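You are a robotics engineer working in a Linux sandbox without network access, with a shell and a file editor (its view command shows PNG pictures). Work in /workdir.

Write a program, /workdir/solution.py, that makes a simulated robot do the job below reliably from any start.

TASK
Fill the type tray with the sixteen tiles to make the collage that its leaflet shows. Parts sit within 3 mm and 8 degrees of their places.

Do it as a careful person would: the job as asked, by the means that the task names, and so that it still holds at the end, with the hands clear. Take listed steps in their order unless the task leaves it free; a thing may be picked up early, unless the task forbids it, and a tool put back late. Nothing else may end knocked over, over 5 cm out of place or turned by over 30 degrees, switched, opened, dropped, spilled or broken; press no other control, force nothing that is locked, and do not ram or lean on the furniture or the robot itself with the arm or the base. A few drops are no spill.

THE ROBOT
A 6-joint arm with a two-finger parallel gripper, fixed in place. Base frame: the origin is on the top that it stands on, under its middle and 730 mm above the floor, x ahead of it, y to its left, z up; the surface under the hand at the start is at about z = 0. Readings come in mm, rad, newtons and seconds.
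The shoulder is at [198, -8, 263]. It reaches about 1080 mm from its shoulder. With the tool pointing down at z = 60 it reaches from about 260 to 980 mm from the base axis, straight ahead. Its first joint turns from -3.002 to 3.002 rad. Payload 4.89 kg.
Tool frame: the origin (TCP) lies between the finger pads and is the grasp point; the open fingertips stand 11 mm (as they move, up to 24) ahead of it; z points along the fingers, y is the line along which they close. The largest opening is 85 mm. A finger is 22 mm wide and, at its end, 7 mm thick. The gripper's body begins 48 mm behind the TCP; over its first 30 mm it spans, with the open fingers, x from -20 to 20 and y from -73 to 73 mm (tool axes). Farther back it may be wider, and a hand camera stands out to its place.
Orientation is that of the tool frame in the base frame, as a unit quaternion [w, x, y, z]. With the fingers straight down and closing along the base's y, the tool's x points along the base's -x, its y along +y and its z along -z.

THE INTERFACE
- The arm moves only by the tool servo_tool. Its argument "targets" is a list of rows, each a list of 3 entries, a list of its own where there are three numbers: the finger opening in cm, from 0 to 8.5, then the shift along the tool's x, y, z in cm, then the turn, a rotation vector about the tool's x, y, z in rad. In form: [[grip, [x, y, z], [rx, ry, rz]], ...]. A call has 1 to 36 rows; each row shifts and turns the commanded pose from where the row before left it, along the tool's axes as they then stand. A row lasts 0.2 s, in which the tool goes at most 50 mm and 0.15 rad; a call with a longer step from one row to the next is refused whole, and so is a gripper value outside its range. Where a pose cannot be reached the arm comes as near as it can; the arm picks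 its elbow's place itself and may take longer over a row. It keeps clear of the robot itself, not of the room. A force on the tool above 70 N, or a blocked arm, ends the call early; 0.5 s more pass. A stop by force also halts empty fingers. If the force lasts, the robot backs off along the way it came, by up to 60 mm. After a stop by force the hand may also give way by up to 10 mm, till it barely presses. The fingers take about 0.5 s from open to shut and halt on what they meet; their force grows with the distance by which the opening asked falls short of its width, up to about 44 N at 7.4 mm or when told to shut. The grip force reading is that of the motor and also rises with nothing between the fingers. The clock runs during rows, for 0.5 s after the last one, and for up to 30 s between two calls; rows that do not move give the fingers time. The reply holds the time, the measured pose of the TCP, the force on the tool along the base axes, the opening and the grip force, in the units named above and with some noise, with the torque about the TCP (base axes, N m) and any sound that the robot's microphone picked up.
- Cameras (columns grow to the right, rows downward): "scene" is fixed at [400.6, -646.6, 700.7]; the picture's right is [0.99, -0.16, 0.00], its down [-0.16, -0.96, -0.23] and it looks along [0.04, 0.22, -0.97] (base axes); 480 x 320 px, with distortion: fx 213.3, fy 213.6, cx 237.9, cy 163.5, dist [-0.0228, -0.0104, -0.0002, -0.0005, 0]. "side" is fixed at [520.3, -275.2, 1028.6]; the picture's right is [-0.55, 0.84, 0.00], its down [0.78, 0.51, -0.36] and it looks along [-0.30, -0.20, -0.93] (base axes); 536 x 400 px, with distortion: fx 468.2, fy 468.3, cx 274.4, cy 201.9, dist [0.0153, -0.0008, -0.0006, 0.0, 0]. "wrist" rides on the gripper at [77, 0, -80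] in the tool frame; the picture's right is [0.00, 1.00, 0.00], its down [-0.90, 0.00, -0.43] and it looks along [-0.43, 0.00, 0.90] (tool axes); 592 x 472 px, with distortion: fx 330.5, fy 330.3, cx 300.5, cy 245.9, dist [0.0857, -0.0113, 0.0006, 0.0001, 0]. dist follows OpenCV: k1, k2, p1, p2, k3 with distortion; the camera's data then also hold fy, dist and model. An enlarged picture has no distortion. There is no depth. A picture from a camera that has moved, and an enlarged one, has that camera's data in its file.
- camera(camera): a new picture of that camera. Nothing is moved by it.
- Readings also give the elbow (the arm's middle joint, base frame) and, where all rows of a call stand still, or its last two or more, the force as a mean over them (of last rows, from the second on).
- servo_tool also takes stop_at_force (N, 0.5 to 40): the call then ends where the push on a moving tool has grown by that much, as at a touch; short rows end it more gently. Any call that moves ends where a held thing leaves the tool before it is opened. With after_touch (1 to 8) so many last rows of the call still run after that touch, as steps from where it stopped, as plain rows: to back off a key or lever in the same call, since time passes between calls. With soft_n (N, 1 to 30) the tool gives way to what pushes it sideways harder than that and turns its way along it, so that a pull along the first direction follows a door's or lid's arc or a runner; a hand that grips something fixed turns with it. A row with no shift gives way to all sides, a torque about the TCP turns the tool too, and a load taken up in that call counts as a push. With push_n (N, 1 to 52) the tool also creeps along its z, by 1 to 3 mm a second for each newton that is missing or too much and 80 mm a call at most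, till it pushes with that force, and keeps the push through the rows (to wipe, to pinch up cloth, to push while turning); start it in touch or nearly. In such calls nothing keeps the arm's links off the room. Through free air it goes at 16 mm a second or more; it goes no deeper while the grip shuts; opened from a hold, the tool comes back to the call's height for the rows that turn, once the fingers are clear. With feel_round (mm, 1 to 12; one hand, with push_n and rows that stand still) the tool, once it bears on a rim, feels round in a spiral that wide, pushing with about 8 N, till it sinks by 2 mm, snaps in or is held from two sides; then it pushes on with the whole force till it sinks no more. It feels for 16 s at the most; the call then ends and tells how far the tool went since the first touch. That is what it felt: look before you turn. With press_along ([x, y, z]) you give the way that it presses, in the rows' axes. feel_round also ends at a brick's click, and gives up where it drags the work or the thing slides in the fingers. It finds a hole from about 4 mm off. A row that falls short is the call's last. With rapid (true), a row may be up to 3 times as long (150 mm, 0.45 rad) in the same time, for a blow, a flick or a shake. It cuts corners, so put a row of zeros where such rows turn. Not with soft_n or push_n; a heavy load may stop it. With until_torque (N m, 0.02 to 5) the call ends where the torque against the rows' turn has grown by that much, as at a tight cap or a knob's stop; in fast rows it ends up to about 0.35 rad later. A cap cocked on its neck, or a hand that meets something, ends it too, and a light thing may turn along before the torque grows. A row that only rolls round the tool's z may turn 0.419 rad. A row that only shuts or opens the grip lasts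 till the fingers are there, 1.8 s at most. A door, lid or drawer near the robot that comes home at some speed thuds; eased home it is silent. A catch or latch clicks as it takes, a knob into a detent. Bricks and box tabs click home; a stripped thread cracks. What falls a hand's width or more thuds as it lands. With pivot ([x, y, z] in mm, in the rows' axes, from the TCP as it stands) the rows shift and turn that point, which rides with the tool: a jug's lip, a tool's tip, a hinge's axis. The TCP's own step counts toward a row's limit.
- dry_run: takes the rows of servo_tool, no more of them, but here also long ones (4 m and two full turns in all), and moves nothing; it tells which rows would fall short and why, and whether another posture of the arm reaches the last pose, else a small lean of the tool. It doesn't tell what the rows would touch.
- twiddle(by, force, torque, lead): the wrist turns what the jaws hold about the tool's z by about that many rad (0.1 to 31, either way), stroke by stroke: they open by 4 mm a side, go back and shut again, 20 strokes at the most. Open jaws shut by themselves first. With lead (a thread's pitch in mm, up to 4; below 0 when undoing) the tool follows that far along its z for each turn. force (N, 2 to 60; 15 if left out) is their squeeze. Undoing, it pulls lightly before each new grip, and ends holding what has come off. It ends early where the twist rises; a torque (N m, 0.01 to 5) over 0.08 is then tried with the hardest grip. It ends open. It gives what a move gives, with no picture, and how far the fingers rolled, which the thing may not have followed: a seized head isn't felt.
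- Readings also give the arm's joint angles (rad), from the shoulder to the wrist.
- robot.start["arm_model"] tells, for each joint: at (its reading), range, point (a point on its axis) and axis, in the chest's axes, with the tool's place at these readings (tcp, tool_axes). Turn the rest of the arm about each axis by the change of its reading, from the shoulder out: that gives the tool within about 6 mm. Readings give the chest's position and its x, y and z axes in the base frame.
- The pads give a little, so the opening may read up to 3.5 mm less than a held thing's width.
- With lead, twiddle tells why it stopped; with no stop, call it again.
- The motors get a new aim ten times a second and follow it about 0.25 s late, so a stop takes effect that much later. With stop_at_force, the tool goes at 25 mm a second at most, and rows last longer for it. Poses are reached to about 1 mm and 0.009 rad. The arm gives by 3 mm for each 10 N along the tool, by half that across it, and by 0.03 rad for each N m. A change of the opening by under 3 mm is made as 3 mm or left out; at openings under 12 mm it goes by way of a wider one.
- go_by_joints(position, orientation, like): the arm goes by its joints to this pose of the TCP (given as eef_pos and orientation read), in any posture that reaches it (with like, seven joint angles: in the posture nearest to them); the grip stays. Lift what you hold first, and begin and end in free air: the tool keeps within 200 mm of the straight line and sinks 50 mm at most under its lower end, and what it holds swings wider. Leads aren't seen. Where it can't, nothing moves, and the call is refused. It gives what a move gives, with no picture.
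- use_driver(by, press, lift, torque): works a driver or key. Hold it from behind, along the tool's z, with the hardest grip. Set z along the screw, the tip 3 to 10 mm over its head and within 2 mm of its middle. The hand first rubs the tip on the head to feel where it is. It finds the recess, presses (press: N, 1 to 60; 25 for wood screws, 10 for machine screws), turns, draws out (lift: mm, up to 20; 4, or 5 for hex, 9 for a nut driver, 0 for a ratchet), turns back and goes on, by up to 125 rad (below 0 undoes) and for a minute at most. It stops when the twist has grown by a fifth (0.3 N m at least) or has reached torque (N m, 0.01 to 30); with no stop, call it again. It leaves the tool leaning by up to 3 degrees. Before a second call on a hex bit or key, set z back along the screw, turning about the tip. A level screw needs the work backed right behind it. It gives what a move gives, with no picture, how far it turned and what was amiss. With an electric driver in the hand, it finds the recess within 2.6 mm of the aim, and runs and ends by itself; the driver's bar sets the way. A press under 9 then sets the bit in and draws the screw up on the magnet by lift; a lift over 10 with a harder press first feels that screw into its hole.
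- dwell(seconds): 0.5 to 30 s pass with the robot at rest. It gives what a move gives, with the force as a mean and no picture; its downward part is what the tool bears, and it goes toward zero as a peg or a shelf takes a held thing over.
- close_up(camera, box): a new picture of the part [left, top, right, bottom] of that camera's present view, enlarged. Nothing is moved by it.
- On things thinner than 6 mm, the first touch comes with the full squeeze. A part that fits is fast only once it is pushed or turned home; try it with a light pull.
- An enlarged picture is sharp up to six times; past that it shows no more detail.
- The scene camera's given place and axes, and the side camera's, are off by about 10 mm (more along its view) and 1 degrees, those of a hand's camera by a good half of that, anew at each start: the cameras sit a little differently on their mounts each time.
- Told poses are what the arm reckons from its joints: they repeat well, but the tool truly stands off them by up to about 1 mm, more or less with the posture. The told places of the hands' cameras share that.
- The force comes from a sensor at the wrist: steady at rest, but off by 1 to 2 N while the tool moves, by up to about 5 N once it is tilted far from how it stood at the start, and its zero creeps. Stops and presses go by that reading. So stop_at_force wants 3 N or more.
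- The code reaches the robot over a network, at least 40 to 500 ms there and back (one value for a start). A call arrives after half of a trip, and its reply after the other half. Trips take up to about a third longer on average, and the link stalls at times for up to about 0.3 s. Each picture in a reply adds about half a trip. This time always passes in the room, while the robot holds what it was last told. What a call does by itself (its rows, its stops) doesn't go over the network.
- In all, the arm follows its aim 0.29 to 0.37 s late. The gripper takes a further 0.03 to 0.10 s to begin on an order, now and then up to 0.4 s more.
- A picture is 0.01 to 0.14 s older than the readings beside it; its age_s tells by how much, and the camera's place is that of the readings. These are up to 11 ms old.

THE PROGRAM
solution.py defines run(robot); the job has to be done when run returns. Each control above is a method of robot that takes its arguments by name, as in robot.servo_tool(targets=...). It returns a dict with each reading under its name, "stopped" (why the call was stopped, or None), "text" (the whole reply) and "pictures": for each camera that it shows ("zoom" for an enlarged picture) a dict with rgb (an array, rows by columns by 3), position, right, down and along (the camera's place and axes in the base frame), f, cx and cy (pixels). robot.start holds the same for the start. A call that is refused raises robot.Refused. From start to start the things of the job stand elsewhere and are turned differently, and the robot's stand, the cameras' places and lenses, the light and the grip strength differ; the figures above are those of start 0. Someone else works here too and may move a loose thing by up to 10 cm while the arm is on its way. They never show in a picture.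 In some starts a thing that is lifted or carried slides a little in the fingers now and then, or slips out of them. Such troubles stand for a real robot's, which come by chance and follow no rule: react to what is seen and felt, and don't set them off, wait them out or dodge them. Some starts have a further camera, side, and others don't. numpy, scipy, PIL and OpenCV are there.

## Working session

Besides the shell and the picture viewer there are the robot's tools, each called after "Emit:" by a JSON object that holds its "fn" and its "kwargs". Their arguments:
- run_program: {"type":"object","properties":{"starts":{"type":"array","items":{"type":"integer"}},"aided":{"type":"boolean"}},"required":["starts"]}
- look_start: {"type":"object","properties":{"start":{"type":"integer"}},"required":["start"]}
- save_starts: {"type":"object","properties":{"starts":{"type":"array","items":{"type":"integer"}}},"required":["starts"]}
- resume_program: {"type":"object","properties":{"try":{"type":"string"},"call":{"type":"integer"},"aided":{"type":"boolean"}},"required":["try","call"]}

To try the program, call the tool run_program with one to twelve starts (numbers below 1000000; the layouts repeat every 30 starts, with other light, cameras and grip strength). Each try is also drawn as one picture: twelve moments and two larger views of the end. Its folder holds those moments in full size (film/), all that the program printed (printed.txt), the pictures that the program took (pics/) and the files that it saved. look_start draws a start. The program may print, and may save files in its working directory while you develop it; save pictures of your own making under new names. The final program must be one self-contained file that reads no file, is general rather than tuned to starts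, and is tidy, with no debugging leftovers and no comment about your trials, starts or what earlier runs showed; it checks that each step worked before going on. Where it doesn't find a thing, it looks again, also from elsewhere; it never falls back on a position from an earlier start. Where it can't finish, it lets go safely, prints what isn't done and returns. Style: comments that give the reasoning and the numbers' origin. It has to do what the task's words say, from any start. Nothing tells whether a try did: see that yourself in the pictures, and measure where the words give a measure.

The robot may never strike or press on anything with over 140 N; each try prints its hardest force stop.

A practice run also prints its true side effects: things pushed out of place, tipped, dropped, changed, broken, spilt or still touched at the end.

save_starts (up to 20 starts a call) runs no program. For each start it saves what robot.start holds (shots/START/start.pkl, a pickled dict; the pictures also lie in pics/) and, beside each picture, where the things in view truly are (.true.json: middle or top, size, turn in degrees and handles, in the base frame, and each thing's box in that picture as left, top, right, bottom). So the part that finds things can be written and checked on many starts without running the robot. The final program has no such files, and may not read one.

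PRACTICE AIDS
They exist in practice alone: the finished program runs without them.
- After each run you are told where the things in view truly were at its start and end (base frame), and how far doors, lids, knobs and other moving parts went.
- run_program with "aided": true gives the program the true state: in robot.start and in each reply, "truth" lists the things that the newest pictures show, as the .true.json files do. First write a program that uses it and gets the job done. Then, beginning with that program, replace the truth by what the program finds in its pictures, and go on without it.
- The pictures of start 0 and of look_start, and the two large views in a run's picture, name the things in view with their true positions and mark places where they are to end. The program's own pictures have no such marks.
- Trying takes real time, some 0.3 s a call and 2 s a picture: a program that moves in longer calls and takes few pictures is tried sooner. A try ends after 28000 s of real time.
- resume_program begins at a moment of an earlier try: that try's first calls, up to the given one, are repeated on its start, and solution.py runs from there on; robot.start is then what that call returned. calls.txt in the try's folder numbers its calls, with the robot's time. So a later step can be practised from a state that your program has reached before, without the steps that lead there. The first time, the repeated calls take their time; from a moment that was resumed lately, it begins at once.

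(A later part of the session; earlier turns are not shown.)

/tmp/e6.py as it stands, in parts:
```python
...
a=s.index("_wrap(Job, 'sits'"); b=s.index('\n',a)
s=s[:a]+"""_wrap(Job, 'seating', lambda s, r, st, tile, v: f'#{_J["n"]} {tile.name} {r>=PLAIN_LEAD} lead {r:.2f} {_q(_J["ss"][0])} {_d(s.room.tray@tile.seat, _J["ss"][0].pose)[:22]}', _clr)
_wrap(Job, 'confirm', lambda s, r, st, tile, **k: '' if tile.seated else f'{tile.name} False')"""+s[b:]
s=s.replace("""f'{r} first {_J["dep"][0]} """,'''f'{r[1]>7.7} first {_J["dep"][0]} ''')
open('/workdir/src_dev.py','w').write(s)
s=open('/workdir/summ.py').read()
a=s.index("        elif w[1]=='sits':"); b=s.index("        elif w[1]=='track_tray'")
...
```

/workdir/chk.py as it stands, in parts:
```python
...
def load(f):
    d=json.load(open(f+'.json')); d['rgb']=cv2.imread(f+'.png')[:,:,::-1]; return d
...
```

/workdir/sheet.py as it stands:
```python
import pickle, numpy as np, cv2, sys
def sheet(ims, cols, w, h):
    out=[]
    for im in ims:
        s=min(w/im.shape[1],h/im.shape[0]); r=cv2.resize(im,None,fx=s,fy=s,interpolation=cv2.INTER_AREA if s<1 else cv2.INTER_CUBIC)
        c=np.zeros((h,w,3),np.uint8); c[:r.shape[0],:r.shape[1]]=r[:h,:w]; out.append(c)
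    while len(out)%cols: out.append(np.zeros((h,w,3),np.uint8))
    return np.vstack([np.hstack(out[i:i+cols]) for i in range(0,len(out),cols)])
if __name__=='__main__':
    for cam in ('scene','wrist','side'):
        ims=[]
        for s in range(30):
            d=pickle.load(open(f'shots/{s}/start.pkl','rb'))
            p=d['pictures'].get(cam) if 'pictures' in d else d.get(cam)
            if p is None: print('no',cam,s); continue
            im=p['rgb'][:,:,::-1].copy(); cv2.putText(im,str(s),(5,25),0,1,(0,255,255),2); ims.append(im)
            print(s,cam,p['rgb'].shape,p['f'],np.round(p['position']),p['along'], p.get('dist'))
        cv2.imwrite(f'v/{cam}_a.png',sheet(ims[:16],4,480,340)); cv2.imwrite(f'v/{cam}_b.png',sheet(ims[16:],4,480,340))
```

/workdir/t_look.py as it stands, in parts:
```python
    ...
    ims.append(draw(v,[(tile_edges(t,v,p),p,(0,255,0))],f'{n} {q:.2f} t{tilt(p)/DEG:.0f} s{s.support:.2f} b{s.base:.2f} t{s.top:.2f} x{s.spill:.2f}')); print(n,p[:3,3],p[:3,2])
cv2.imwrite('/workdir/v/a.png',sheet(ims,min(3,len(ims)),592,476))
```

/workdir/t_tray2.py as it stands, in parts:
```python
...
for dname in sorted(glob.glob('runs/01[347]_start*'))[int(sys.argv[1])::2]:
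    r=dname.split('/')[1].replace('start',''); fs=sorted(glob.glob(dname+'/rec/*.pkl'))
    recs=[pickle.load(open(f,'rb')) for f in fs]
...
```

Emit:
{"fn": "run_program", "kwargs": {"starts": [30,31,32,35,42,43,45,50,52,58,54,57]}}

```text
start 30: the program ran to its end; ended at 751 s after 365 calls; force stops 0; side effects: none; picture: runs/019_start30/film.png
truly, at the start (base frame, mm): type tray middle [311.0, -450.0, 25.0], turned -90.0 degrees; teal cog tile middle [257.0, -623.0, 26.0], turned -33.0 degrees; cream cork tile middle [115.0, -430.0, 17.0], turned 178.0 degrees; red domino tile middle [328.0, -771.0, 25.0], turned 87.0 degrees; blue thimble tile middle [187.0, -832.0, 25.0], turned -129.0 degrees; black star tile middle [435.0, -791.0, 26.0], turned -79.0 degrees; pink knob tile middle [468.0, -720.0, 28.0], turned -91.0 degrees; yellow bobbin tile middle [322.0, -245.0, 27.0], turned 10.0 degrees; black finial tile middle [265.0, -55.0, 20.0], turned 176.0 degrees; green reel tile middle [348.0, -155.0, 30.0], turned 149.0 degrees; cream die tile middle [448.0, -483.0, 27.0], turned 162.0 degrees; teal nut tile middle [295.0, -178.0, 26.0], turned -176.0 degrees; blue domino tile middle [150.0, -305.0, 25.0], turned 176.0 degrees; red thimble tile middle [397.0, -670.0, 29.0], turned -126.0 degrees; cream cog tile middle [98.0, -495.0, 14.0], turned -53.0 degrees; yellow knob tile middle [394.0, -267.0, 28.0], turned 117.0 degrees
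truly, at the end (base frame, mm): type tray middle [311.0, -450.0, 25.0], turned -90.0 degrees; teal cog tile middle [360.0, -361.0, 40.0], turned 180.0 degrees; cream cork tile middle [360.0, -402.0, 43.0], turned 90.0 degrees; red domino tile middle [360.0, -450.0, 39.0], turned -90.0 degrees; blue thimble tile middle [360.0, -498.0, 43.0], turned 90.0 degrees; black star tile middle [360.0, -539.0, 40.0], turned -90.0 degrees; pink knob tile middle [318.0, -355.0, 42.0], turned 179.0 degrees; yellow bobbin tile middle [318.0, -400.0, 41.0], turned -90.0 degrees; black finial tile middle [318.0, -445.0, 46.0], turned -90.0 degrees; green reel tile middle [318.0, -481.0, 44.0], turned 0.0 degrees; cream die tile middle [318.0, -513.0, 41.0], turned 90.0 degrees; teal nut tile middle [318.0, -545.0, 40.0], turned 90.0 degrees; blue domino tile middle [278.0, -367.0, 39.0], turned 90.0 degrees; red thimble tile middle [278.0, -413.0, 43.0], turned 90.0 degrees; cream cog tile middle [278.0, -451.0, 40.0], turned 180.0 degrees; yellow knob tile middle [278.0, -489.0, 42.0], turned 90.0 degrees
All sixteen tiles sit in the tray.
real 806s cpu 81s robot 751s pics 102

start 31: the program ran to its end; ended at 661 s after 364 calls; force stops 0; side effects: none; picture: runs/019_start31/film.png
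truly, at the start (base frame, mm): type tray middle [538.0, -99.0, 25.0], turned -45.0 degrees; teal cog tile middle [600.0, -422.0, 22.0], turned -144.0 degrees; cream cork tile middle [800.0, -399.0, 17.0], turned -153.0 degrees; red domino tile middle [771.0, -317.0, 25.0], turned 43.0 degrees; blue thimble tile middle [552.0, -334.0, 29.0], turned 80.0 degrees; black star tile middle [826.0, -269.0, 26.0], turned -148.0 degrees; pink knob tile middle [800.0, -185.0, 28.0], turned -117.0 degrees; yellow bobbin tile middle [397.0, 204.0, 27.0], turned 28.0 degrees; black finial tile middle [354.0, -103.0, 32.0], turned 29.0 degrees; green reel tile middle [385.0, -3.0, 30.0], turned 92.0 degrees; cream die tile middle [421.0, 88.0, 27.0], turned -146.0 degrees; teal nut tile middle [333.0, 78.0, 26.0], turned -160.0 degrees; blue domino tile middle [296.0, -156.0, 13.0], turned -156.0 degrees; red thimble tile middle [909.0, -227.0, 24.0], turned 5.0 degrees; cream cog tile middle [722.0, -433.0, 26.0], turned -99.0 degrees; yellow knob tile middle [493.0, 77.0, 28.0], turned 134.0 degrees
truly, at the end (base frame, mm): type tray middle [538.0, -99.0, 25.0], turned -45.0 degrees; teal cog tile middle [510.0, -1.0, 40.0], turned 135.0 degrees; cream cork tile middle [539.0, -31.0, 43.0], turned 135.0 degrees; red domino tile middle [573.0, -64.0, 39.0], turned -45.0 degrees; blue thimble tile middle [607.0, -98.0, 43.0], turned -45.0 degrees; black star tile middle [635.0, -127.0, 40.0], turned -45.0 degrees; pink knob tile middle [476.0, -27.0, 42.0], turned 135.0 degrees; yellow bobbin tile middle [508.0, -59.0, 41.0], turned -45.0 degrees; black finial tile middle [539.0, -90.0, 46.0], turned -45.0 degrees; green reel tile middle [565.0, -116.0, 44.0], turned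 45.0 degrees; cream die tile middle [588.0, -138.0, 41.0], turned 135.0 degrees; teal nut tile middle [610.0, -161.0, 40.0], turned 135.0 degrees; blue domino tile middle [456.0, -63.0, 39.0], turned -45.0 degrees; red thimble tile middle [488.0, -95.0, 43.0], turned -45.0 degrees; cream cog tile middle [516.0, -123.0, 40.0], turned 135.0 degrees; yellow knob tile middle [543.0, -149.0, 42.0], turned -45.0 degrees
All sixteen tiles sit in the tray.
real 750s cpu 72s robot 661s pics 97

start 32: the program ran to its end; ended at 760 s after 342 calls; force stops 0; side effects: none; picture: runs/019_start32/film.png
truly, at the start (base frame, mm): type tray middle [344.0, -457.0, 25.0], turned -86.0 degrees; teal cog tile middle [192.0, -636.0, 26.0], turned -60.0 degrees; cream cork tile middle [115.0, -624.0, 21.0], turned 156.0 degrees; red domino tile middle [321.0, -723.0, 25.0], turned 65.0 degrees; blue thimble tile middle [116.0, -343.0, 17.0], turned 170.0 degrees; black star tile middle [364.0, -633.0, 26.0], turned -13.0 degrees; pink knob tile middle [491.0, -803.0, 21.0], turned 171.0 degrees; yellow bobbin tile middle [301.0, -143.0, 27.0], turned 110.0 degrees; black finial tile middle [222.0, -117.0, 32.0], turned -19.0 degrees; green reel tile middle [515.0, -145.0, 14.0], turned -71.0 degrees; cream die tile middle [293.0, -212.0, 27.0], turned 92.0 degrees; teal nut tile middle [447.0, -222.0, 26.0], turned 152.0 degrees; blue domino tile middle [260.0, -279.0, 25.0], turned 29.0 degrees; red thimble tile middle [430.0, -692.0, 29.0], turned -109.0 degrees; cream cog tile middle [170.0, -528.0, 26.0], turned -171.0 degrees; yellow knob tile middle [421.0, -162.0, 28.0], turned -102.0 degrees
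truly, at the end (base frame, mm): type tray middle [344.0, -457.0, 25.0], turned -86.0 degrees; teal cog tile middle [387.0, -365.0, 40.0], turned -176.0 degrees; cream cork tile middle [390.0, -407.0, 43.0], turned -87.0 degrees; red domino tile middle [393.0, -455.0, 39.0], turned -86.0 degrees; blue thimble tile middle [396.0, -502.0, 43.0], turned -86.0 degrees; black star tile middle [399.0, -543.0, 40.0], turned -86.0 degrees; pink knob tile middle [345.0, -362.0, 42.0], turned 94.0 degrees; yellow bobbin tile middle [348.0, -407.0, 41.0], turned -86.0 degrees; black finial tile middle [351.0, -452.0, 46.0], turned 93.0 degrees; green reel tile middle [353.0, -488.0, 44.0], turned 94.0 degrees; cream die tile middle [355.0, -520.0, 41.0], turned -86.0 degrees; teal nut tile middle [357.0, -551.0, 40.0], turned -86.0 degrees; blue domino tile middle [306.0, -377.0, 39.0], turned -86.0 degrees; red thimble tile middle [308.0, -422.0, 43.0], turned 93.0 degrees; cream cog tile middle [311.0, -461.0, 40.0], turned 94.0 degrees; yellow knob tile middle [314.0, -499.0, 42.0], turned 94.0 degrees
All sixteen tiles sit in the tray.
real 819s cpu 86s robot 760s pics 92

start 35: the program ran to its end; ended at 678 s after 360 calls; force stops 0; side effects: none; picture: runs/019_start35/film.png
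truly, at the start (base frame, mm): type tray middle [261.0, -450.0, 25.0], turned -90.0 degrees; teal cog tile middle [170.0, -805.0, 26.0], turned 109.0 degrees; cream cork tile middle [163.0, -720.0, 29.0], turned 163.0 degrees; red domino tile middle [441.0, -772.0, 19.0], turned 86.0 degrees; blue thimble tile middle [56.0, -555.0, 17.0], turned 117.0 degrees; black star tile middle [366.0, -695.0, 26.0], turned -33.0 degrees; pink knob tile middle [302.0, -700.0, 28.0], turned -78.0 degrees; yellow bobbin tile middle [371.0, -227.0, 27.0], turned 34.0 degrees; black finial tile middle [192.0, -88.0, 32.0], turned 132.0 degrees; green reel tile middle [236.0, -223.0, 30.0], turned -17.0 degrees; cream die tile middle [392.0, -296.0, 27.0], turned 119.0 degrees; teal nut tile middle [281.0, -153.0, 26.0], turned 84.0 degrees; blue domino tile middle [113.0, -307.0, 25.0], turned -38.0 degrees; red thimble tile middle [287.0, -755.0, 29.0], turned 97.0 degrees; cream cog tile middle [75.0, -488.0, 21.0], turned 115.0 degrees; yellow knob tile middle [393.0, -160.0, 28.0], turned 115.0 degrees
truly, at the end (base frame, mm): type tray middle [261.0, -450.0, 25.0], turned -90.0 degrees; teal cog tile middle [310.0, -362.0, 40.0], turned 0.0 degrees; cream cork tile middle [310.0, -402.0, 43.0], turned -90.0 degrees; red domino tile middle [310.0, -451.0, 39.0], turned 90.0 degrees; blue thimble tile middle [310.0, -499.0, 43.0], turned -90.0 degrees; black star tile middle [311.0, -539.0, 40.0], turned -90.0 degrees; pink knob tile middle [268.0, -355.0, 42.0], turned 180.0 degrees; yellow bobbin tile middle [268.0, -400.0, 41.0], turned -90.0 degrees; black finial tile middle [269.0, -446.0, 46.0], turned -90.0 degrees; green reel tile middle [268.0, -481.0, 44.0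], turned 180.0 degrees; cream die tile middle [268.0, -513.0, 41.0], turned 90.0 degrees; teal nut tile middle [269.0, -545.0, 40.0], turned -90.0 degrees; blue domino tile middle [228.0, -368.0, 39.0], turned 90.0 degrees; red thimble tile middle [228.0, -413.0, 43.0], turned 89.0 degrees; cream cog tile middle [228.0, -451.0, 40.0], turned -180.0 degrees; yellow knob tile middle [228.0, -489.0, 42.0], turned -89.0 degrees
All sixteen tiles sit in the tray.
real 786s cpu 84s robot 678s pics 100

start 42: the program ran to its end; ended at 708 s after 323 calls; force stops 0; side effects: none; picture: runs/019_start42/film.png
truly, at the start (base frame, mm): type tray middle [321.0, -498.0, 25.0], turned -163.0 degrees; teal cog tile middle [178.0, -814.0, 26.0], turned 22.0 degrees; cream cork tile middle [281.0, -688.0, 29.0], turned 3.0 degrees; red domino tile middle [498.0, -776.0, 19.0], turned 17.0 degrees; blue thimble tile middle [204.0, -700.0, 29.0], turned -97.0 degrees; black star tile middle [338.0, -732.0, 26.0], turned -85.0 degrees; pink knob tile middle [337.0, -811.0, 28.0], turned -82.0 degrees; yellow bobbin tile middle [423.0, -131.0, 27.0], turned 109.0 degrees; black finial tile middle [254.0, -88.0, 32.0], turned -98.0 degrees; green reel tile middle [394.0, -254.0, 30.0], turned 178.0 degrees; cream die tile middle [457.0, -274.0, 27.0], turned 38.0 degrees; teal nut tile middle [388.0, -340.0, 26.0], turned -78.0 degrees; blue domino tile middle [135.0, -290.0, 24.0], turned 165.0 degrees; red thimble tile middle [437.0, -701.0, 29.0], turned 48.0 degrees; cream cog tile middle [123.0, -587.0, 21.0], turned -60.0 degrees; yellow knob tile middle [271.0, -323.0, 28.0], turned -174.0 degrees
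truly, at the end (base frame, mm): type tray middle [321.0, -498.0, 25.0], turned -163.0 degrees; teal cog tile middle [421.0, -519.0, 40.0], turned -162.0 degrees; cream cork tile middle [382.0, -531.0, 43.0], turned 18.0 degrees; red domino tile middle [336.0, -545.0, 39.0], turned 18.0 degrees; blue thimble tile middle [291.0, -560.0, 43.0], turned -163.0 degrees; black star tile middle [251.0, -572.0, 40.0], turned -163.0 degrees; pink knob tile middle [414.0, -477.0, 42.0], turned 108.0 degrees; yellow bobbin tile middle [371.0, -490.0, 41.0], turned -162.0 degrees; black finial tile middle [328.0, -504.0, 46.0], turned -73.0 degrees; green reel tile middle [294.0, -514.0, 44.0], turned 18.0 degrees; cream die tile middle [263.0, -524.0, 41.0], turned -162.0 degrees; teal nut tile middle [233.0, -534.0, 40.0], turned 17.0 degrees; blue domino tile middle [391.0, -442.0, 39.0], turned 17.0 degrees; red thimble tile middle [347.0, -456.0, 43.0], turned -162.0 degrees; cream cog tile middle [310.0, -468.0, 40.0], turned -73.0 degrees; yellow knob tile middle [274.0, -479.0, 42.0], turned 17.0 degrees
All sixteen tiles sit in the tray.
real 760s cpu 74s robot 708s pics 91

start 43: the program ran to its end; ended at 821 s after 343 calls; force stops 0; side effects: none; picture: runs/019_start43/film.png
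truly, at the start (base frame, mm): type tray middle [311.0, -450.0, 25.0], turned -90.0 degrees; teal cog tile middle [154.0, -545.0, 26.0], turned 77.0 degrees; cream cork tile middle [234.0, -850.0, 17.0], turned -129.0 degrees; red domino tile middle [416.0, -759.0, 25.0], turned -163.0 degrees; blue thimble tile middle [149.0, -839.0, 17.0], turned 76.0 degrees; black star tile middle [442.0, -673.0, 26.0], turned 142.0 degrees; pink knob tile middle [345.0, -691.0, 28.0], turned 139.0 degrees; yellow bobbin tile middle [343.0, -150.0, 27.0], turned -90.0 degrees; black finial tile middle [239.0, -251.0, 32.0], turned 179.0 degrees; green reel tile middle [431.0, -351.0, 30.0], turned 86.0 degrees; cream die tile middle [464.0, -213.0, 27.0], turned 1.0 degrees; teal nut tile middle [267.0, -150.0, 26.0], turned -90.0 degrees; blue domino tile middle [121.0, -305.0, 20.0], turned -66.0 degrees; red thimble tile middle [494.0, -772.0, 17.0], turned -137.0 degrees; cream cog tile middle [102.0, -634.0, 14.0], turned 160.0 degrees; yellow knob tile middle [404.0, -191.0, 28.0], turned 117.0 degrees
truly, at the end (base frame, mm): type tray middle [311.0, -450.0, 25.0], turned -90.0 degrees; teal cog tile middle [360.0, -362.0, 40.0], turned 180.0 degrees; cream cork tile middle [360.0, -403.0, 43.0], turned 90.0 degrees; red domino tile middle [360.0, -451.0, 39.0], turned 90.0 degrees; blue thimble tile middle [361.0, -499.0, 43.0], turned -90.0 degrees; black star tile middle [360.0, -540.0, 40.0], turned -90.0 degrees; pink knob tile middle [318.0, -355.0, 42.0], turned 0.0 degrees; yellow bobbin tile middle [318.0, -401.0, 41.0], turned 91.0 degrees; black finial tile middle [318.0, -445.0, 46.0], turned 90.0 degrees; green reel tile middle [319.0, -482.0, 44.0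], turned 0.0 degrees; cream die tile middle [319.0, -514.0, 41.0], turned -90.0 degrees; teal nut tile middle [319.0, -545.0, 40.0], turned 90.0 degrees; blue domino tile middle [278.0, -368.0, 39.0], turned 90.0 degrees; red thimble tile middle [279.0, -413.0, 43.0], turned 89.0 degrees; cream cog tile middle [278.0, -452.0, 40.0], turned 0.0 degrees; yellow knob tile middle [278.0, -489.0, 42.0], turned -90.0 degrees
All sixteen tiles sit in the tray.
real 861s cpu 78s robot 821s pics 94

start 45: the program ran to its end; ended at 668 s after 328 calls; force stops 0; side effects: none; picture: runs/019_start45/film.png
truly, at the start (base frame, mm): type tray middle [266.0, -428.0, 25.0], turned -4.0 degrees; teal cog tile middle [166.0, -829.0, 23.0], turned 66.0 degrees; cream cork tile middle [180.0, -715.0, 29.0], turned -2.0 degrees; red domino tile middle [286.0, -760.0, 25.0], turned 80.0 degrees; blue thimble tile middle [116.0, -741.0, 17.0], turned -174.0 degrees; black star tile middle [287.0, -615.0, 26.0], turned -137.0 degrees; pink knob tile middle [489.0, -780.0, 21.0], turned -80.0 degrees; yellow bobbin tile middle [280.0, -144.0, 27.0], turned 143.0 degrees; black finial tile middle [218.0, -113.0, 32.0], turned -4.0 degrees; green reel tile middle [448.0, -323.0, 30.0], turned -18.0 degrees; cream die tile middle [293.0, -265.0, 27.0], turned -85.0 degrees; teal nut tile middle [405.0, -227.0, 26.0], turned 150.0 degrees; blue domino tile middle [116.0, -275.0, 19.0], turned 3.0 degrees; red thimble tile middle [400.0, -817.0, 29.0], turned 108.0 degrees; cream cog tile middle [114.0, -633.0, 20.0], turned 51.0 degrees; yellow knob tile middle [462.0, -197.0, 28.0], turned -121.0 degrees
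truly, at the end (base frame, mm): type tray middle [266.0, -428.0, 25.0], turned -4.0 degrees; teal cog tile middle [180.0, -373.0, 40.0], turned -3.0 degrees; cream cork tile middle [220.0, -375.0, 43.0], turned -4.0 degrees; red domino tile middle [269.0, -379.0, 39.0], turned -4.0 degrees; blue thimble tile middle [317.0, -382.0, 43.0], turned 176.0 degrees; black star tile middle [358.0, -385.0, 40.0], turned -4.0 degrees; pink knob tile middle [171.0, -415.0, 42.0], turned 87.0 degrees; yellow bobbin tile middle [216.0, -417.0, 41.0], turned -4.0 degrees; black finial tile middle [261.0, -421.0, 46.0], turned 176.0 degrees; green reel tile middle [297.0, -423.0, 44.0], turned -94.0 degrees; cream die tile middle [329.0, -425.0, 41.0], turned 176.0 degrees; teal nut tile middle [361.0, -427.0, 40.0], turned -4.0 degrees; blue domino tile middle [180.0, -455.0, 39.0], turned -4.0 degrees; red thimble tile middle [226.0, -459.0, 43.0], turned 176.0 degrees; cream cog tile middle [264.0, -461.0, 40.0], turned -94.0 degrees; yellow knob tile middle [302.0, -464.0, 42.0], turned 176.0 degrees
All sixteen tiles sit in the tray.
real 747s cpu 76s robot 668s pics 89

start 50: the program ran to its end; ended at 803 s after 402 calls; force stops 0; side effects: none; picture: runs/019_start50/film.png
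truly, at the start (base frame, mm): type tray middle [311.0, -450.0, 25.0], turned -90.0 degrees; teal cog tile middle [237.0, -807.0, 26.0], turned 165.0 degrees; cream cork tile middle [106.0, -785.0, 17.0], turned 109.0 degrees; red domino tile middle [335.0, -818.0, 25.0], turned 148.0 degrees; blue thimble tile middle [122.0, -720.0, 23.0], turned -44.0 degrees; black star tile middle [440.0, -610.0, 26.0], turned -7.0 degrees; pink knob tile middle [328.0, -720.0, 28.0], turned -26.0 degrees; yellow bobbin tile middle [376.0, -137.0, 27.0], turned 114.0 degrees; black finial tile middle [216.0, -33.0, 12.0], turned -163.0 degrees; green reel tile middle [404.0, -261.0, 30.0], turned -145.0 degrees; cream die tile middle [436.0, -397.0, 27.0], turned -177.0 degrees; teal nut tile middle [452.0, -320.0, 26.0], turned -38.0 degrees; blue domino tile middle [191.0, -250.0, 25.0], turned -90.0 degrees; red thimble tile middle [494.0, -730.0, 17.0], turned -109.0 degrees; cream cog tile middle [92.0, -574.0, 14.0], turned 169.0 degrees; yellow knob tile middle [455.0, -195.0, 28.0], turned 32.0 degrees
truly, at the end (base frame, mm): type tray middle [311.0, -450.0, 25.0], turned -90.0 degrees; teal cog tile middle [360.0, -362.0, 40.0], turned 0.0 degrees; cream cork tile middle [360.0, -402.0, 43.0], turned -90.0 degrees; red domino tile middle [360.0, -450.0, 39.0], turned -90.0 degrees; blue thimble tile middle [360.0, -499.0, 43.0], turned 90.0 degrees; black star tile middle [360.0, -539.0, 40.0], turned -90.0 degrees; pink knob tile middle [318.0, -356.0, 42.0], turned -180.0 degrees; yellow bobbin tile middle [318.0, -400.0, 41.0], turned -90.0 degrees; black finial tile middle [318.0, -445.0, 46.0], turned 0.0 degrees; green reel tile middle [318.0, -481.0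, 44.0], turned 91.0 degrees; cream die tile middle [318.0, -514.0, 41.0], turned 90.0 degrees; teal nut tile middle [319.0, -545.0, 40.0], turned 90.0 degrees; blue domino tile middle [278.0, -367.0, 39.0], turned -90.0 degrees; red thimble tile middle [278.0, -414.0, 43.0], turned 90.0 degrees; cream cog tile middle [278.0, -451.0, 40.0], turned -90.0 degrees; yellow knob tile middle [278.0, -489.0, 42.0], turned -90.0 degrees
All sixteen tiles sit in the tray.
real 859s cpu 84s robot 803s pics 105

start 52: the program ran to its end; ended at 699 s after 344 calls; force stops 0; side effects: none; picture: runs/019_start52/film.png
truly, at the start (base frame, mm): type tray middle [363.0, -468.0, 25.0], turned -82.0 degrees; teal cog tile middle [115.0, -692.0, 14.0], turned 91.0 degrees; cream cork tile middle [165.0, -816.0, 29.0], turned -63.0 degrees; red domino tile middle [338.0, -785.0, 25.0], turned -171.0 degrees; blue thimble tile middle [99.0, -491.0, 17.0], turned 150.0 degrees; black star tile middle [486.0, -751.0, 21.0], turned -41.0 degrees; pink knob tile middle [344.0, -703.0, 28.0], turned 122.0 degrees; yellow bobbin tile middle [364.0, -168.0, 27.0], turned -89.0 degrees; black finial tile middle [194.0, -157.0, 32.0], turned -90.0 degrees; green reel tile middle [270.0, -257.0, 30.0], turned -90.0 degrees; cream die tile middle [423.0, -215.0, 27.0], turned -77.0 degrees; teal nut tile middle [282.0, -180.0, 26.0], turned 131.0 degrees; blue domino tile middle [164.0, -314.0, 25.0], turned 179.0 degrees; red thimble tile middle [319.0, -644.0, 29.0], turned -116.0 degrees; cream cog tile middle [146.0, -589.0, 26.0], turned 159.0 degrees; yellow knob tile middle [485.0, -150.0, 24.0], turned -129.0 degrees
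truly, at the end (base frame, mm): type tray middle [363.0, -469.0, 25.0], turned -82.0 degrees; teal cog tile middle [400.0, -374.0, 40.0], turned 98.0 degrees; cream cork tile middle [405.0, -415.0, 43.0], turned 97.0 degrees; red domino tile middle [412.0, -463.0, 39.0], turned 97.0 degrees; blue thimble tile middle [418.0, -510.0, 43.0], turned -82.0 degrees; black star tile middle [424.0, -550.0, 40.0], turned -83.0 degrees; pink knob tile middle [357.0, -374.0, 42.0], turned 8.0 degrees; yellow bobbin tile middle [363.0, -418.0, 41.0], turned 97.0 degrees; black finial tile middle [369.0, -463.0, 46.0], turned 8.0 degrees; green reel tile middle [374.0, -499.0, 44.0], turned 98.0 degrees; cream die tile middle [378.0, -530.0, 41.0], turned 97.0 degrees; teal nut tile middle [382.0, -562.0, 40.0], turned -83.0 degrees; blue domino tile middle [320.0, -391.0, 39.0], turned 97.0 degrees; red thimble tile middle [325.0, -436.0, 43.0], turned 98.0 degrees; cream cog tile middle [330.0, -474.0, 40.0], turned 7.0 degrees; yellow knob tile middle [335.0, -511.0, 42.0], turned 98.0 degrees
All sixteen tiles sit in the tray.
real 780s cpu 76s robot 699s pics 93

start 58: the program ran to its end; ended at 722 s after 325 calls; force stops 0; side effects: none; picture: runs/019_start58/film.png
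truly, at the start (base frame, mm): type tray middle [264.0, -471.0, 25.0], turned -80.0 degrees; teal cog tile middle [110.0, -630.0, 14.0], turned -113.0 degrees; cream cork tile middle [120.0, -790.0, 23.0], turned 133.0 degrees; red domino tile middle [339.0, -816.0, 25.0], turned -169.0 degrees; blue thimble tile middle [114.0, -521.0, 17.0], turned -155.0 degrees; black star tile middle [413.0, -712.0, 26.0], turned -79.0 degrees; pink knob tile middle [371.0, -652.0, 28.0], turned 125.0 degrees; yellow bobbin tile middle [343.0, -150.0, 27.0], turned -90.0 degrees; black finial tile middle [190.0, -298.0, 32.0], turned -1.0 degrees; green reel tile middle [334.0, -221.0, 30.0], turned -169.0 degrees; cream die tile middle [427.0, -521.0, 27.0], turned 51.0 degrees; teal nut tile middle [267.0, -150.0, 26.0], turned -90.0 degrees; blue domino tile middle [118.0, -321.0, 13.0], turned -84.0 degrees; red thimble tile middle [403.0, -581.0, 29.0], turned 165.0 degrees; cream cog tile middle [268.0, -674.0, 26.0], turned -87.0 degrees; yellow knob tile middle [481.0, -162.0, 24.0], turned -111.0 degrees
truly, at the end (base frame, mm): type tray middle [264.0, -471.0, 25.0], turned -80.0 degrees; teal cog tile middle [298.0, -375.0, 40.0], turned 99.0 degrees; cream cork tile middle [305.0, -415.0, 43.0], turned -80.0 degrees; red domino tile middle [312.0, -462.0, 39.0], turned 100.0 degrees; blue thimble tile middle [321.0, -509.0, 43.0], turned 100.0 degrees; black star tile middle [328.0, -549.0, 40.0], turned -80.0 degrees; pink knob tile middle [254.0, -376.0, 42.0], turned 10.0 degrees; yellow bobbin tile middle [263.0, -420.0, 41.0], turned 100.0 degrees; black finial tile middle [271.0, -464.0, 46.0], turned -81.0 degrees; green reel tile middle [277.0, -500.0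, 44.0], turned 100.0 degrees; cream die tile middle [282.0, -531.0, 41.0], turned -80.0 degrees; teal nut tile middle [288.0, -563.0, 40.0], turned 99.0 degrees; blue domino tile middle [218.0, -395.0, 39.0], turned 100.0 degrees; red thimble tile middle [225.0, -440.0, 43.0], turned -81.0 degrees; cream cog tile middle [232.0, -477.0, 40.0], turned -170.0 degrees; yellow knob tile middle [239.0, -514.0, 42.0], turned 100.0 degrees
All sixteen tiles sit in the tray.
real 771s cpu 67s robot 722s pics 92

start 54: the program ran to its end; ended at 746 s after 350 calls; force stops 0; side effects: none; picture: runs/019_start54/film.png
truly, at the start (base frame, mm): type tray middle [311.0, -450.0, 25.0], turned -90.0 degrees; teal cog tile middle [101.0, -675.0, 14.0], turned 121.0 degrees; cream cork tile middle [261.0, -638.0, 29.0], turned -14.0 degrees; red domino tile middle [357.0, -762.0, 25.0], turned -104.0 degrees; blue thimble tile middle [179.0, -733.0, 29.0], turned 151.0 degrees; black star tile middle [446.0, -649.0, 26.0], turned -69.0 degrees; pink knob tile middle [457.0, -585.0, 28.0], turned -88.0 degrees; yellow bobbin tile middle [515.0, -138.0, 12.0], turned -85.0 degrees; black finial tile middle [225.0, -209.0, 32.0], turned -97.0 degrees; green reel tile middle [404.0, -292.0, 30.0], turned 17.0 degrees; cream die tile middle [459.0, -278.0, 27.0], turned 110.0 degrees; teal nut tile middle [322.0, -154.0, 26.0], turned -152.0 degrees; blue domino tile middle [91.0, -284.0, 13.0], turned -160.0 degrees; red thimble tile middle [461.0, -817.0, 29.0], turned -36.0 degrees; cream cog tile middle [155.0, -531.0, 26.0], turned -161.0 degrees; yellow knob tile middle [461.0, -199.0, 28.0], turned 50.0 degrees
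truly, at the end (base frame, mm): type tray middle [311.0, -449.0, 25.0], turned -90.0 degrees; teal cog tile middle [360.0, -361.0, 40.0], turned 0.0 degrees; cream cork tile middle [360.0, -402.0, 43.0], turned 90.0 degrees; red domino tile middle [360.0, -450.0, 39.0], turned 90.0 degrees; blue thimble tile middle [360.0, -497.0, 43.0], turned -90.0 degrees; black star tile middle [360.0, -538.0, 40.0], turned -90.0 degrees; pink knob tile middle [318.0, -354.0, 42.0], turned -180.0 degrees; yellow bobbin tile middle [318.0, -399.0, 41.0], turned -90.0 degrees; black finial tile middle [318.0, -444.0, 46.0], turned 91.0 degrees; green reel tile middle [318.0, -481.0, 44.0], turned -90.0 degrees; cream die tile middle [318.0, -512.0, 41.0], turned -90.0 degrees; teal nut tile middle [318.0, -545.0, 40.0], turned -90.0 degrees; blue domino tile middle [278.0, -366.0, 39.0], turned 90.0 degrees; red thimble tile middle [278.0, -412.0, 43.0], turned -90.0 degrees; cream cog tile middle [278.0, -451.0, 40.0], turned 90.0 degrees; yellow knob tile middle [278.0, -488.0, 42.0], turned -90.0 degrees
All sixteen tiles sit in the tray.
real 813s cpu 77s robot 746s pics 99

start 57: the program ran to its end; ended at 874 s after 461 calls; force stops 0; side effects: none; picture: runs/019_start57/film.png
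truly, at the start (base frame, mm): type tray middle [311.0, -450.0, 25.0], turned -90.0 degrees; teal cog tile middle [185.0, -808.0, 26.0], turned -10.0 degrees; cream cork tile middle [104.0, -567.0, 17.0], turned -106.0 degrees; red domino tile middle [501.0, -730.0, 19.0], turned 55.0 degrees; blue thimble tile middle [275.0, -747.0, 29.0], turned -27.0 degrees; black star tile middle [451.0, -580.0, 26.0], turned 73.0 degrees; pink knob tile middle [408.0, -792.0, 28.0], turned -166.0 degrees; yellow bobbin tile middle [299.0, -224.0, 27.0], turned -73.0 degrees; black finial tile middle [237.0, -111.0, 32.0], turned -128.0 degrees; green reel tile middle [432.0, -295.0, 30.0], turned 170.0 degrees; cream die tile middle [365.0, -224.0, 27.0], turned 40.0 degrees; teal nut tile middle [393.0, -171.0, 26.0], turned 0.0 degrees; blue domino tile middle [142.0, -324.0, 25.0], turned 52.0 degrees; red thimble tile middle [360.0, -696.0, 29.0], turned -20.0 degrees; cream cog tile middle [125.0, -487.0, 22.0], turned -143.0 degrees; yellow knob tile middle [446.0, -202.0, 28.0], turned 70.0 degrees
truly, at the end (base frame, mm): type tray middle [311.0, -450.0, 25.0], turned -90.0 degrees; teal cog tile middle [360.0, -361.0, 40.0], turned 180.0 degrees; cream cork tile middle [360.0, -402.0, 43.0], turned -90.0 degrees; red domino tile middle [360.0, -450.0, 39.0], turned -90.0 degrees; blue thimble tile middle [360.0, -498.0, 43.0], turned 90.0 degrees; black star tile middle [360.0, -539.0, 40.0], turned -90.0 degrees; pink knob tile middle [318.0, -355.0, 42.0], turned 90.0 degrees; yellow bobbin tile middle [318.0, -399.0, 41.0], turned -90.0 degrees; black finial tile middle [318.0, -445.0, 46.0], turned -180.0 degrees; green reel tile middle [318.0, -481.0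, 44.0], turned -1.0 degrees; cream die tile middle [318.0, -513.0, 41.0], turned -90.0 degrees; teal nut tile middle [318.0, -545.0, 40.0], turned -90.0 degrees; blue domino tile middle [278.0, -367.0, 39.0], turned -90.0 degrees; red thimble tile middle [278.0, -413.0, 43.0], turned 89.0 degrees; cream cog tile middle [278.0, -451.0, 40.0], turned 0.0 degrees; yellow knob tile middle [279.0, -489.0, 42.0], turned -90.0 degrees
All sixteen tiles sit in the tray.
real 921s cpu 105s robot 874s pics 123
```

```bash
cd /workdir; python summ.py 19 | cut -c1-1100
cat > ends.py <<'E'
# ends.py RUN: the last close view of the tray's right half (star, nut, pink bobbin) in each try
import sys,glob,json,cv2,numpy as np,pickle
from sheet import sheet
ims=[]
for d in sorted(glob.glob(f'/workdir/runs/{int(sys.argv[1]):03d}_start*')):
    fs=[f for f in sorted(glob.glob(d+'/rec/*.pkl'))[-14:] if pickle.load(open(f,'rb'))['who']=='review']
    im=pickle.load(open(fs[-2],'rb'))['pic']['rgb'][:,:,::-1].copy()
    cv2.putText(im,d.split('_')[-1],(5,30),0,1,(0,255,255),2); ims.append(im)
cv2.imwrite('/workdir/v/a.png',sheet(ims,4,444,357))
E
python ends.py 19
```

```text
## 019_start30 no 0 firm 1 | first 0.58(cream die) | sight 0.54(blue thimble)#23 | load 0.59(black finial)#64 | sits 0.33(black finial)#98 | tray 0.50#53 | doubts 2
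    stopped: stopped in row 5: the held thing left the tool; the commanded pose is now the measured o ; 159 find_tile blue thimble [101.4 -836.1 18.1 y-132.9 t96.6] ; 159 blue thimble None ; 166 blue thimble cost 9.0 w 43 tip 90 spare 20 lean 10 ; !! take: Upset the tile is not where it was ; 170 verify blue thimble False ; 181 find_tile blue thimble [82.5 -884.9 17.7 y164.0 t87.4] ; 181 blue thimble None ; 194 blue thimble cost 9.0 w 43 tip 90 spare 20 lean 9 ; 223 set_down blue thimble [188.3 -582.5 23.0 y-120.2 t24.8] ; 482 black finial slid #62 True [-0. -0. -0. -1. -1.  7.] ; 549 pink knob slid #72 True [ 0. -0.  1.  0. -0. -7.]
## 019_start31 no 4 firm 8 | first 0.51(cream die) | sight 0.61(blue thimble)#24 | load 0.56(cream cog)#76 | sits 0.34(blue thimble)#96 | tray 0.59#65 | doubts 0
    !! take: Upset the grip did not take ; 417 pink knob slid #62 True [-0. -0.  1. -0. -0.  6.] ; cream cog 514 lower_in False first -0.7 [-1.29  0.23  8.95] [-0.22  0.34  0.09] F [-2.2  1.3  1.6] ; 518 cream cog slid #76 True [ 2.  0.  0.  1. -6.  0.] ; cream cog 528 lower_in False first -1.1 [-2.56  0.37  7.51] [ 0.09  0.45 -0.34] F [-2.4  1.1  1.6] ; 541 set_down cream cog [435.8 137.3 14.8 y-59.8 t0.2] ; 628 blue domino slid #91 True [-2.  0. -1.  1.  6.  1.]
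## 019_start32 no 0 firm 2 | first 0.59(green reel) | sight 0.54(green reel)#47 | load 0.62(black finial)#58 | sits 0.40(red thimble)#90 | tray 0.56#61 | doubts 1
    336 green reel None ; 344 green reel cost 9.0 w 31 tip 90 spare 20 lean 16 ; stopped: stopped in row 6: the held thing left the tool; the commanded pose is now the measured o ; 367 find_tile green reel [499.2 -169.4 15.1 y-107.0 t75.5] ; 367 green reel None ; 382 green reel cost 5.0 w 31 tip 40 spare 20 lean 36 ; 410 set_down green reel [188.8 -673.6 13.9 y-120.1 t0.4] ; #89 teal nut lead 0.02 q0.56(s0.69
## 019_start35 no 0 firm 9 | first 0.58(blue domino) | sight 0.59(black finial)#60 | load 0.37(blue thimble)#28 | sits 0.33(red thimble)#98 | tray 0.50#53 | doubts 1
    !! take: Upset the grip did not take ; 138 verify blue thimble False ; 153 find_tile blue thimble [3.4 -516.3 0.0 y116.1 t0.0] ; 180 blue thimble slid #28 True [-1.  1. -5.  3. -8.  2.] ; 183 blue thimble slid #30 True [ 0. -1. -2. -3.  7. -2.] ; 213 red domino slid #36 True [-2.  0.  3.  0. -1.  0.] ; red domino 219 lower_in False first -1.2 [-0.22 -0.24 10.37] [ 0.05 -0.2   0.11] F [ 0.2  1.3 -0.4] ; 389 black finial cost 6.2 w 18 tip 30 spare 20 lean 30 ; black finial 411 lower_in False first -0.8 [-0.71 -0.14  9.23] [ 0.07 -0.08 -0.18] F [-1.3  1.3 -1.4] ; cream cog 584 lower_in False first -0.9 [-0.98  0.78  8.52] [-0.28  0.17 -0.06] F [ 0.5  3.2 -0.5]
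## 019_start42 no 0 firm 3 | first 0.41(teal nut) | sight 0.58(cream cork)#30 | load 0.37(cream die)#47 | sits 0.27(cream cog)#86 | tray 0.53#50 | doubts 3
    269 teal nut None ; 276 teal nut cost 12.0 w 31 tip 120 spare 20 lean 55 ; 276 take False ; #86 cream cog lead -0.07 q0.27(s0.79
## 019_start43 no 0 firm 4 | first 0.39(teal cog) | sight 0.68(black star)#18 | load 0.56(black finial)#58 | sits 0.31(black star)#91 | tray 0.54#49 | doubts 0
    blue thimble 193 lower_in False first 0.7 [-1.56  0.45  6.49] [-0.02  0.12  0.17] F [-0.7  2.9  0. ] ; 208 set_down blue thimble [201.6 -706.3 14.4 y-90.1 t0.1] ; 326 teal cog None ; 334 teal cog cost 13.0 w 43 tip 130 spare 20 lean 47 ; 334 take False ; 661 yellow knob slid #74 True [ 0.  0.  1.  0. -0. -6.]
## 019_start45 no 0 firm 2 | first 0.56(blue thimble) | sight 0.57(black finial)#50 | load 0.58(black finial)#52 | sits 0.34(black finial)#87 | tray 0.48#63 | doubts 0
    154 blue thimble slid #24 True [-0.  0. -3.  0. -0. -1.] ; 581 blue domino None ; 588 blue domino cost 4.0 w 55 tip 40 spare 20 lean 42 ; 612 set_down blue domino [404.5 -210.9 12.1 y-0.1 t0.1]
## 019_start50 no 7 firm 8 | first 0.33(black finial) | sight 0.49(black finial)#59 | load 0.51(teal cog)#39 | sits 0.22(teal nut)#98 | tray 0.43#50 | doubts 3
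    152 blue thimble slid #24 True [-1.  0. -3.  0. -1.  1.] ; stopped: stopped in row 5: the held thing left the tool; the commanded pose is now the measured o ; 190 find_tile red domino [324.8 -838.8 7.8 y164.9 t20.8] ; cream die 354 lower_in False first -0.3 [0.37 0.19 9.87] [-0.1  -0.28 -0.21] F [0.  0.7 0.9] ; 403 black finial None ; 412 black finial cost 15.0 w 31 tip 150 spare 20 lean 47 ; stopped: short , approached as far as the arm can: row 4 (row 4: the arm would meet the robot's b ; 443 set_down black finial [219.2 -685.5 35.5 y-148.9 t59.9] ; 446 black finial None ; 456 black finial cost 7.0 w 31 tip 60 spare 20 lean 55 ; 467 black finial slid #61 True [ 0.  4.  0. -2. -0.  4.] ; 488 set_down black finial [209.8 -675.0 14.3 y120.1 t12.2] ; !! take: Upset the tile is not where it was ; #98 teal nut lead -0.07 q0.22(s0.27
## 019_start52 no 0 firm 8 | first 0.38(teal cog) | sight 0.63(black finial)#57 | load 0.58(black finial)#59 | sits 0.37(red thimble)#91 | tray 0.60#23 | doubts 1
    blue thimble 157 lower_in False first -0.5 [-0.55 -0.41  9.43] [ 0.1   0.07 -0.15] F [ 0.5  1.4 -0.3] ; teal cog 261 lower_in False first 0.4 [-1.16 -0.32  7.  ] [0.13 0.02 0.11] F [0.3 1.2 0. ] ; 275 set_down teal cog [191.8 -458.0 14.8 y-90.2 t0.2] ; #90 teal nut lead 0.00 q0.49(s0.58
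## 019_start54 no 0 firm 2 | first 0.40(cream die) | sight 0.50(yellow bobbin)#62 | load 0.52(black star)#22 | sits 0.33(red thimble)#95 | tray 0.51#53 | doubts 1
    black star 134 lower_in False first 6.8 [0.83 0.43 3.13] [-0.05  0.01 -0.04] F [ 1.7 -2.7  6.6] ; 306 teal nut slid #42 True [ 0. -1.  1.  0. -1. -8.] ; 429 yellow bobbin None ; 437 yellow bobbin cost 11.0 w 49 tip 110 spare 20 lean 12 ; 471 set_down yellow bobbin [194.3 -697.4 28.5 y-150.0 t94.7] ; 479 yellow bobbin cost 8.1 w 34 tip 40 spare 20 lean 48 ; 532 pink knob slid #69 True [-0.  0.  1.  0.  0.  6.]
## 019_start57 no 4 firm 3 | first 0.47(cream die) | sight 0.53(blue thimble)#26 | load 0.59(black finial)#70 | sits 0.31(black star)#120 | tray 0.55#63 | doubts 1
    !! take: Upset the grip did not take ; 121 verify black star False ; 129 find_tile black star [433.9 -512.2 12.0 y71.2 t0.0] ; 159 blue thimble None ; 165 blue thimble cost 24.2 w 12 tip 90 spare 20 lean 25 ; !! take: Upset the tile is not where it was ; 170 blue thimble None ; 208 set_down blue thimble [191.6 -673.9 12.2 y149.9 t0.3] ; stopped: stopped in row 10: the held thing left the tool; the commanded pose is now the measured ; 274 find_tile red domino [489.6 -692.1 7.9 y49.8 t13.1] ; 385 teal nut slid #52 True [-0.  0.  1. -0. -1. 13.] ; #55 teal nut lead 0.01 q0.56(s0.64 ; stopped: stopped in row 7: the held thing left the tool; the commanded pose is now the measured o ; 502 find_tile black finial [248.5 -145.1 31.7 y2.0 t65.6] ; 502 black finial None ; 509 black finial cost 8.0 w 31 tip 80 spare 20 lean 35 ; 535 set_down black finial [182.7 -678.4 24.2 y119.5 t35.1] ; pink knob 618 lower_in False first 0.5 [0.4  0.25 9.55] [ 0.01 -0.14 -0.19] F [ 0.2 -0.5  1.9] ; 623 pink knob slid #84 True [-0. -0.  1.  0.  0. -6.] ; 757 blue domino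 None ; 765 blue domino cost 7.0 w 39 
## 019_start58 no 0 firm 3 | first 0.50(cream die) | sight 0.69(pink bobbin)#66 | load 0.56(yellow knob)#72 | sits 0.40(blue thimble)#87 | tray 0.64#19 | doubts 2
    cream cork 240 lower_in False first 0.1 [0.61 0.46 9.56] [-0.08 -0.23  0.12] F [-0.4  0.   1.4] ; !! take: Upset the tile is not where it was
```

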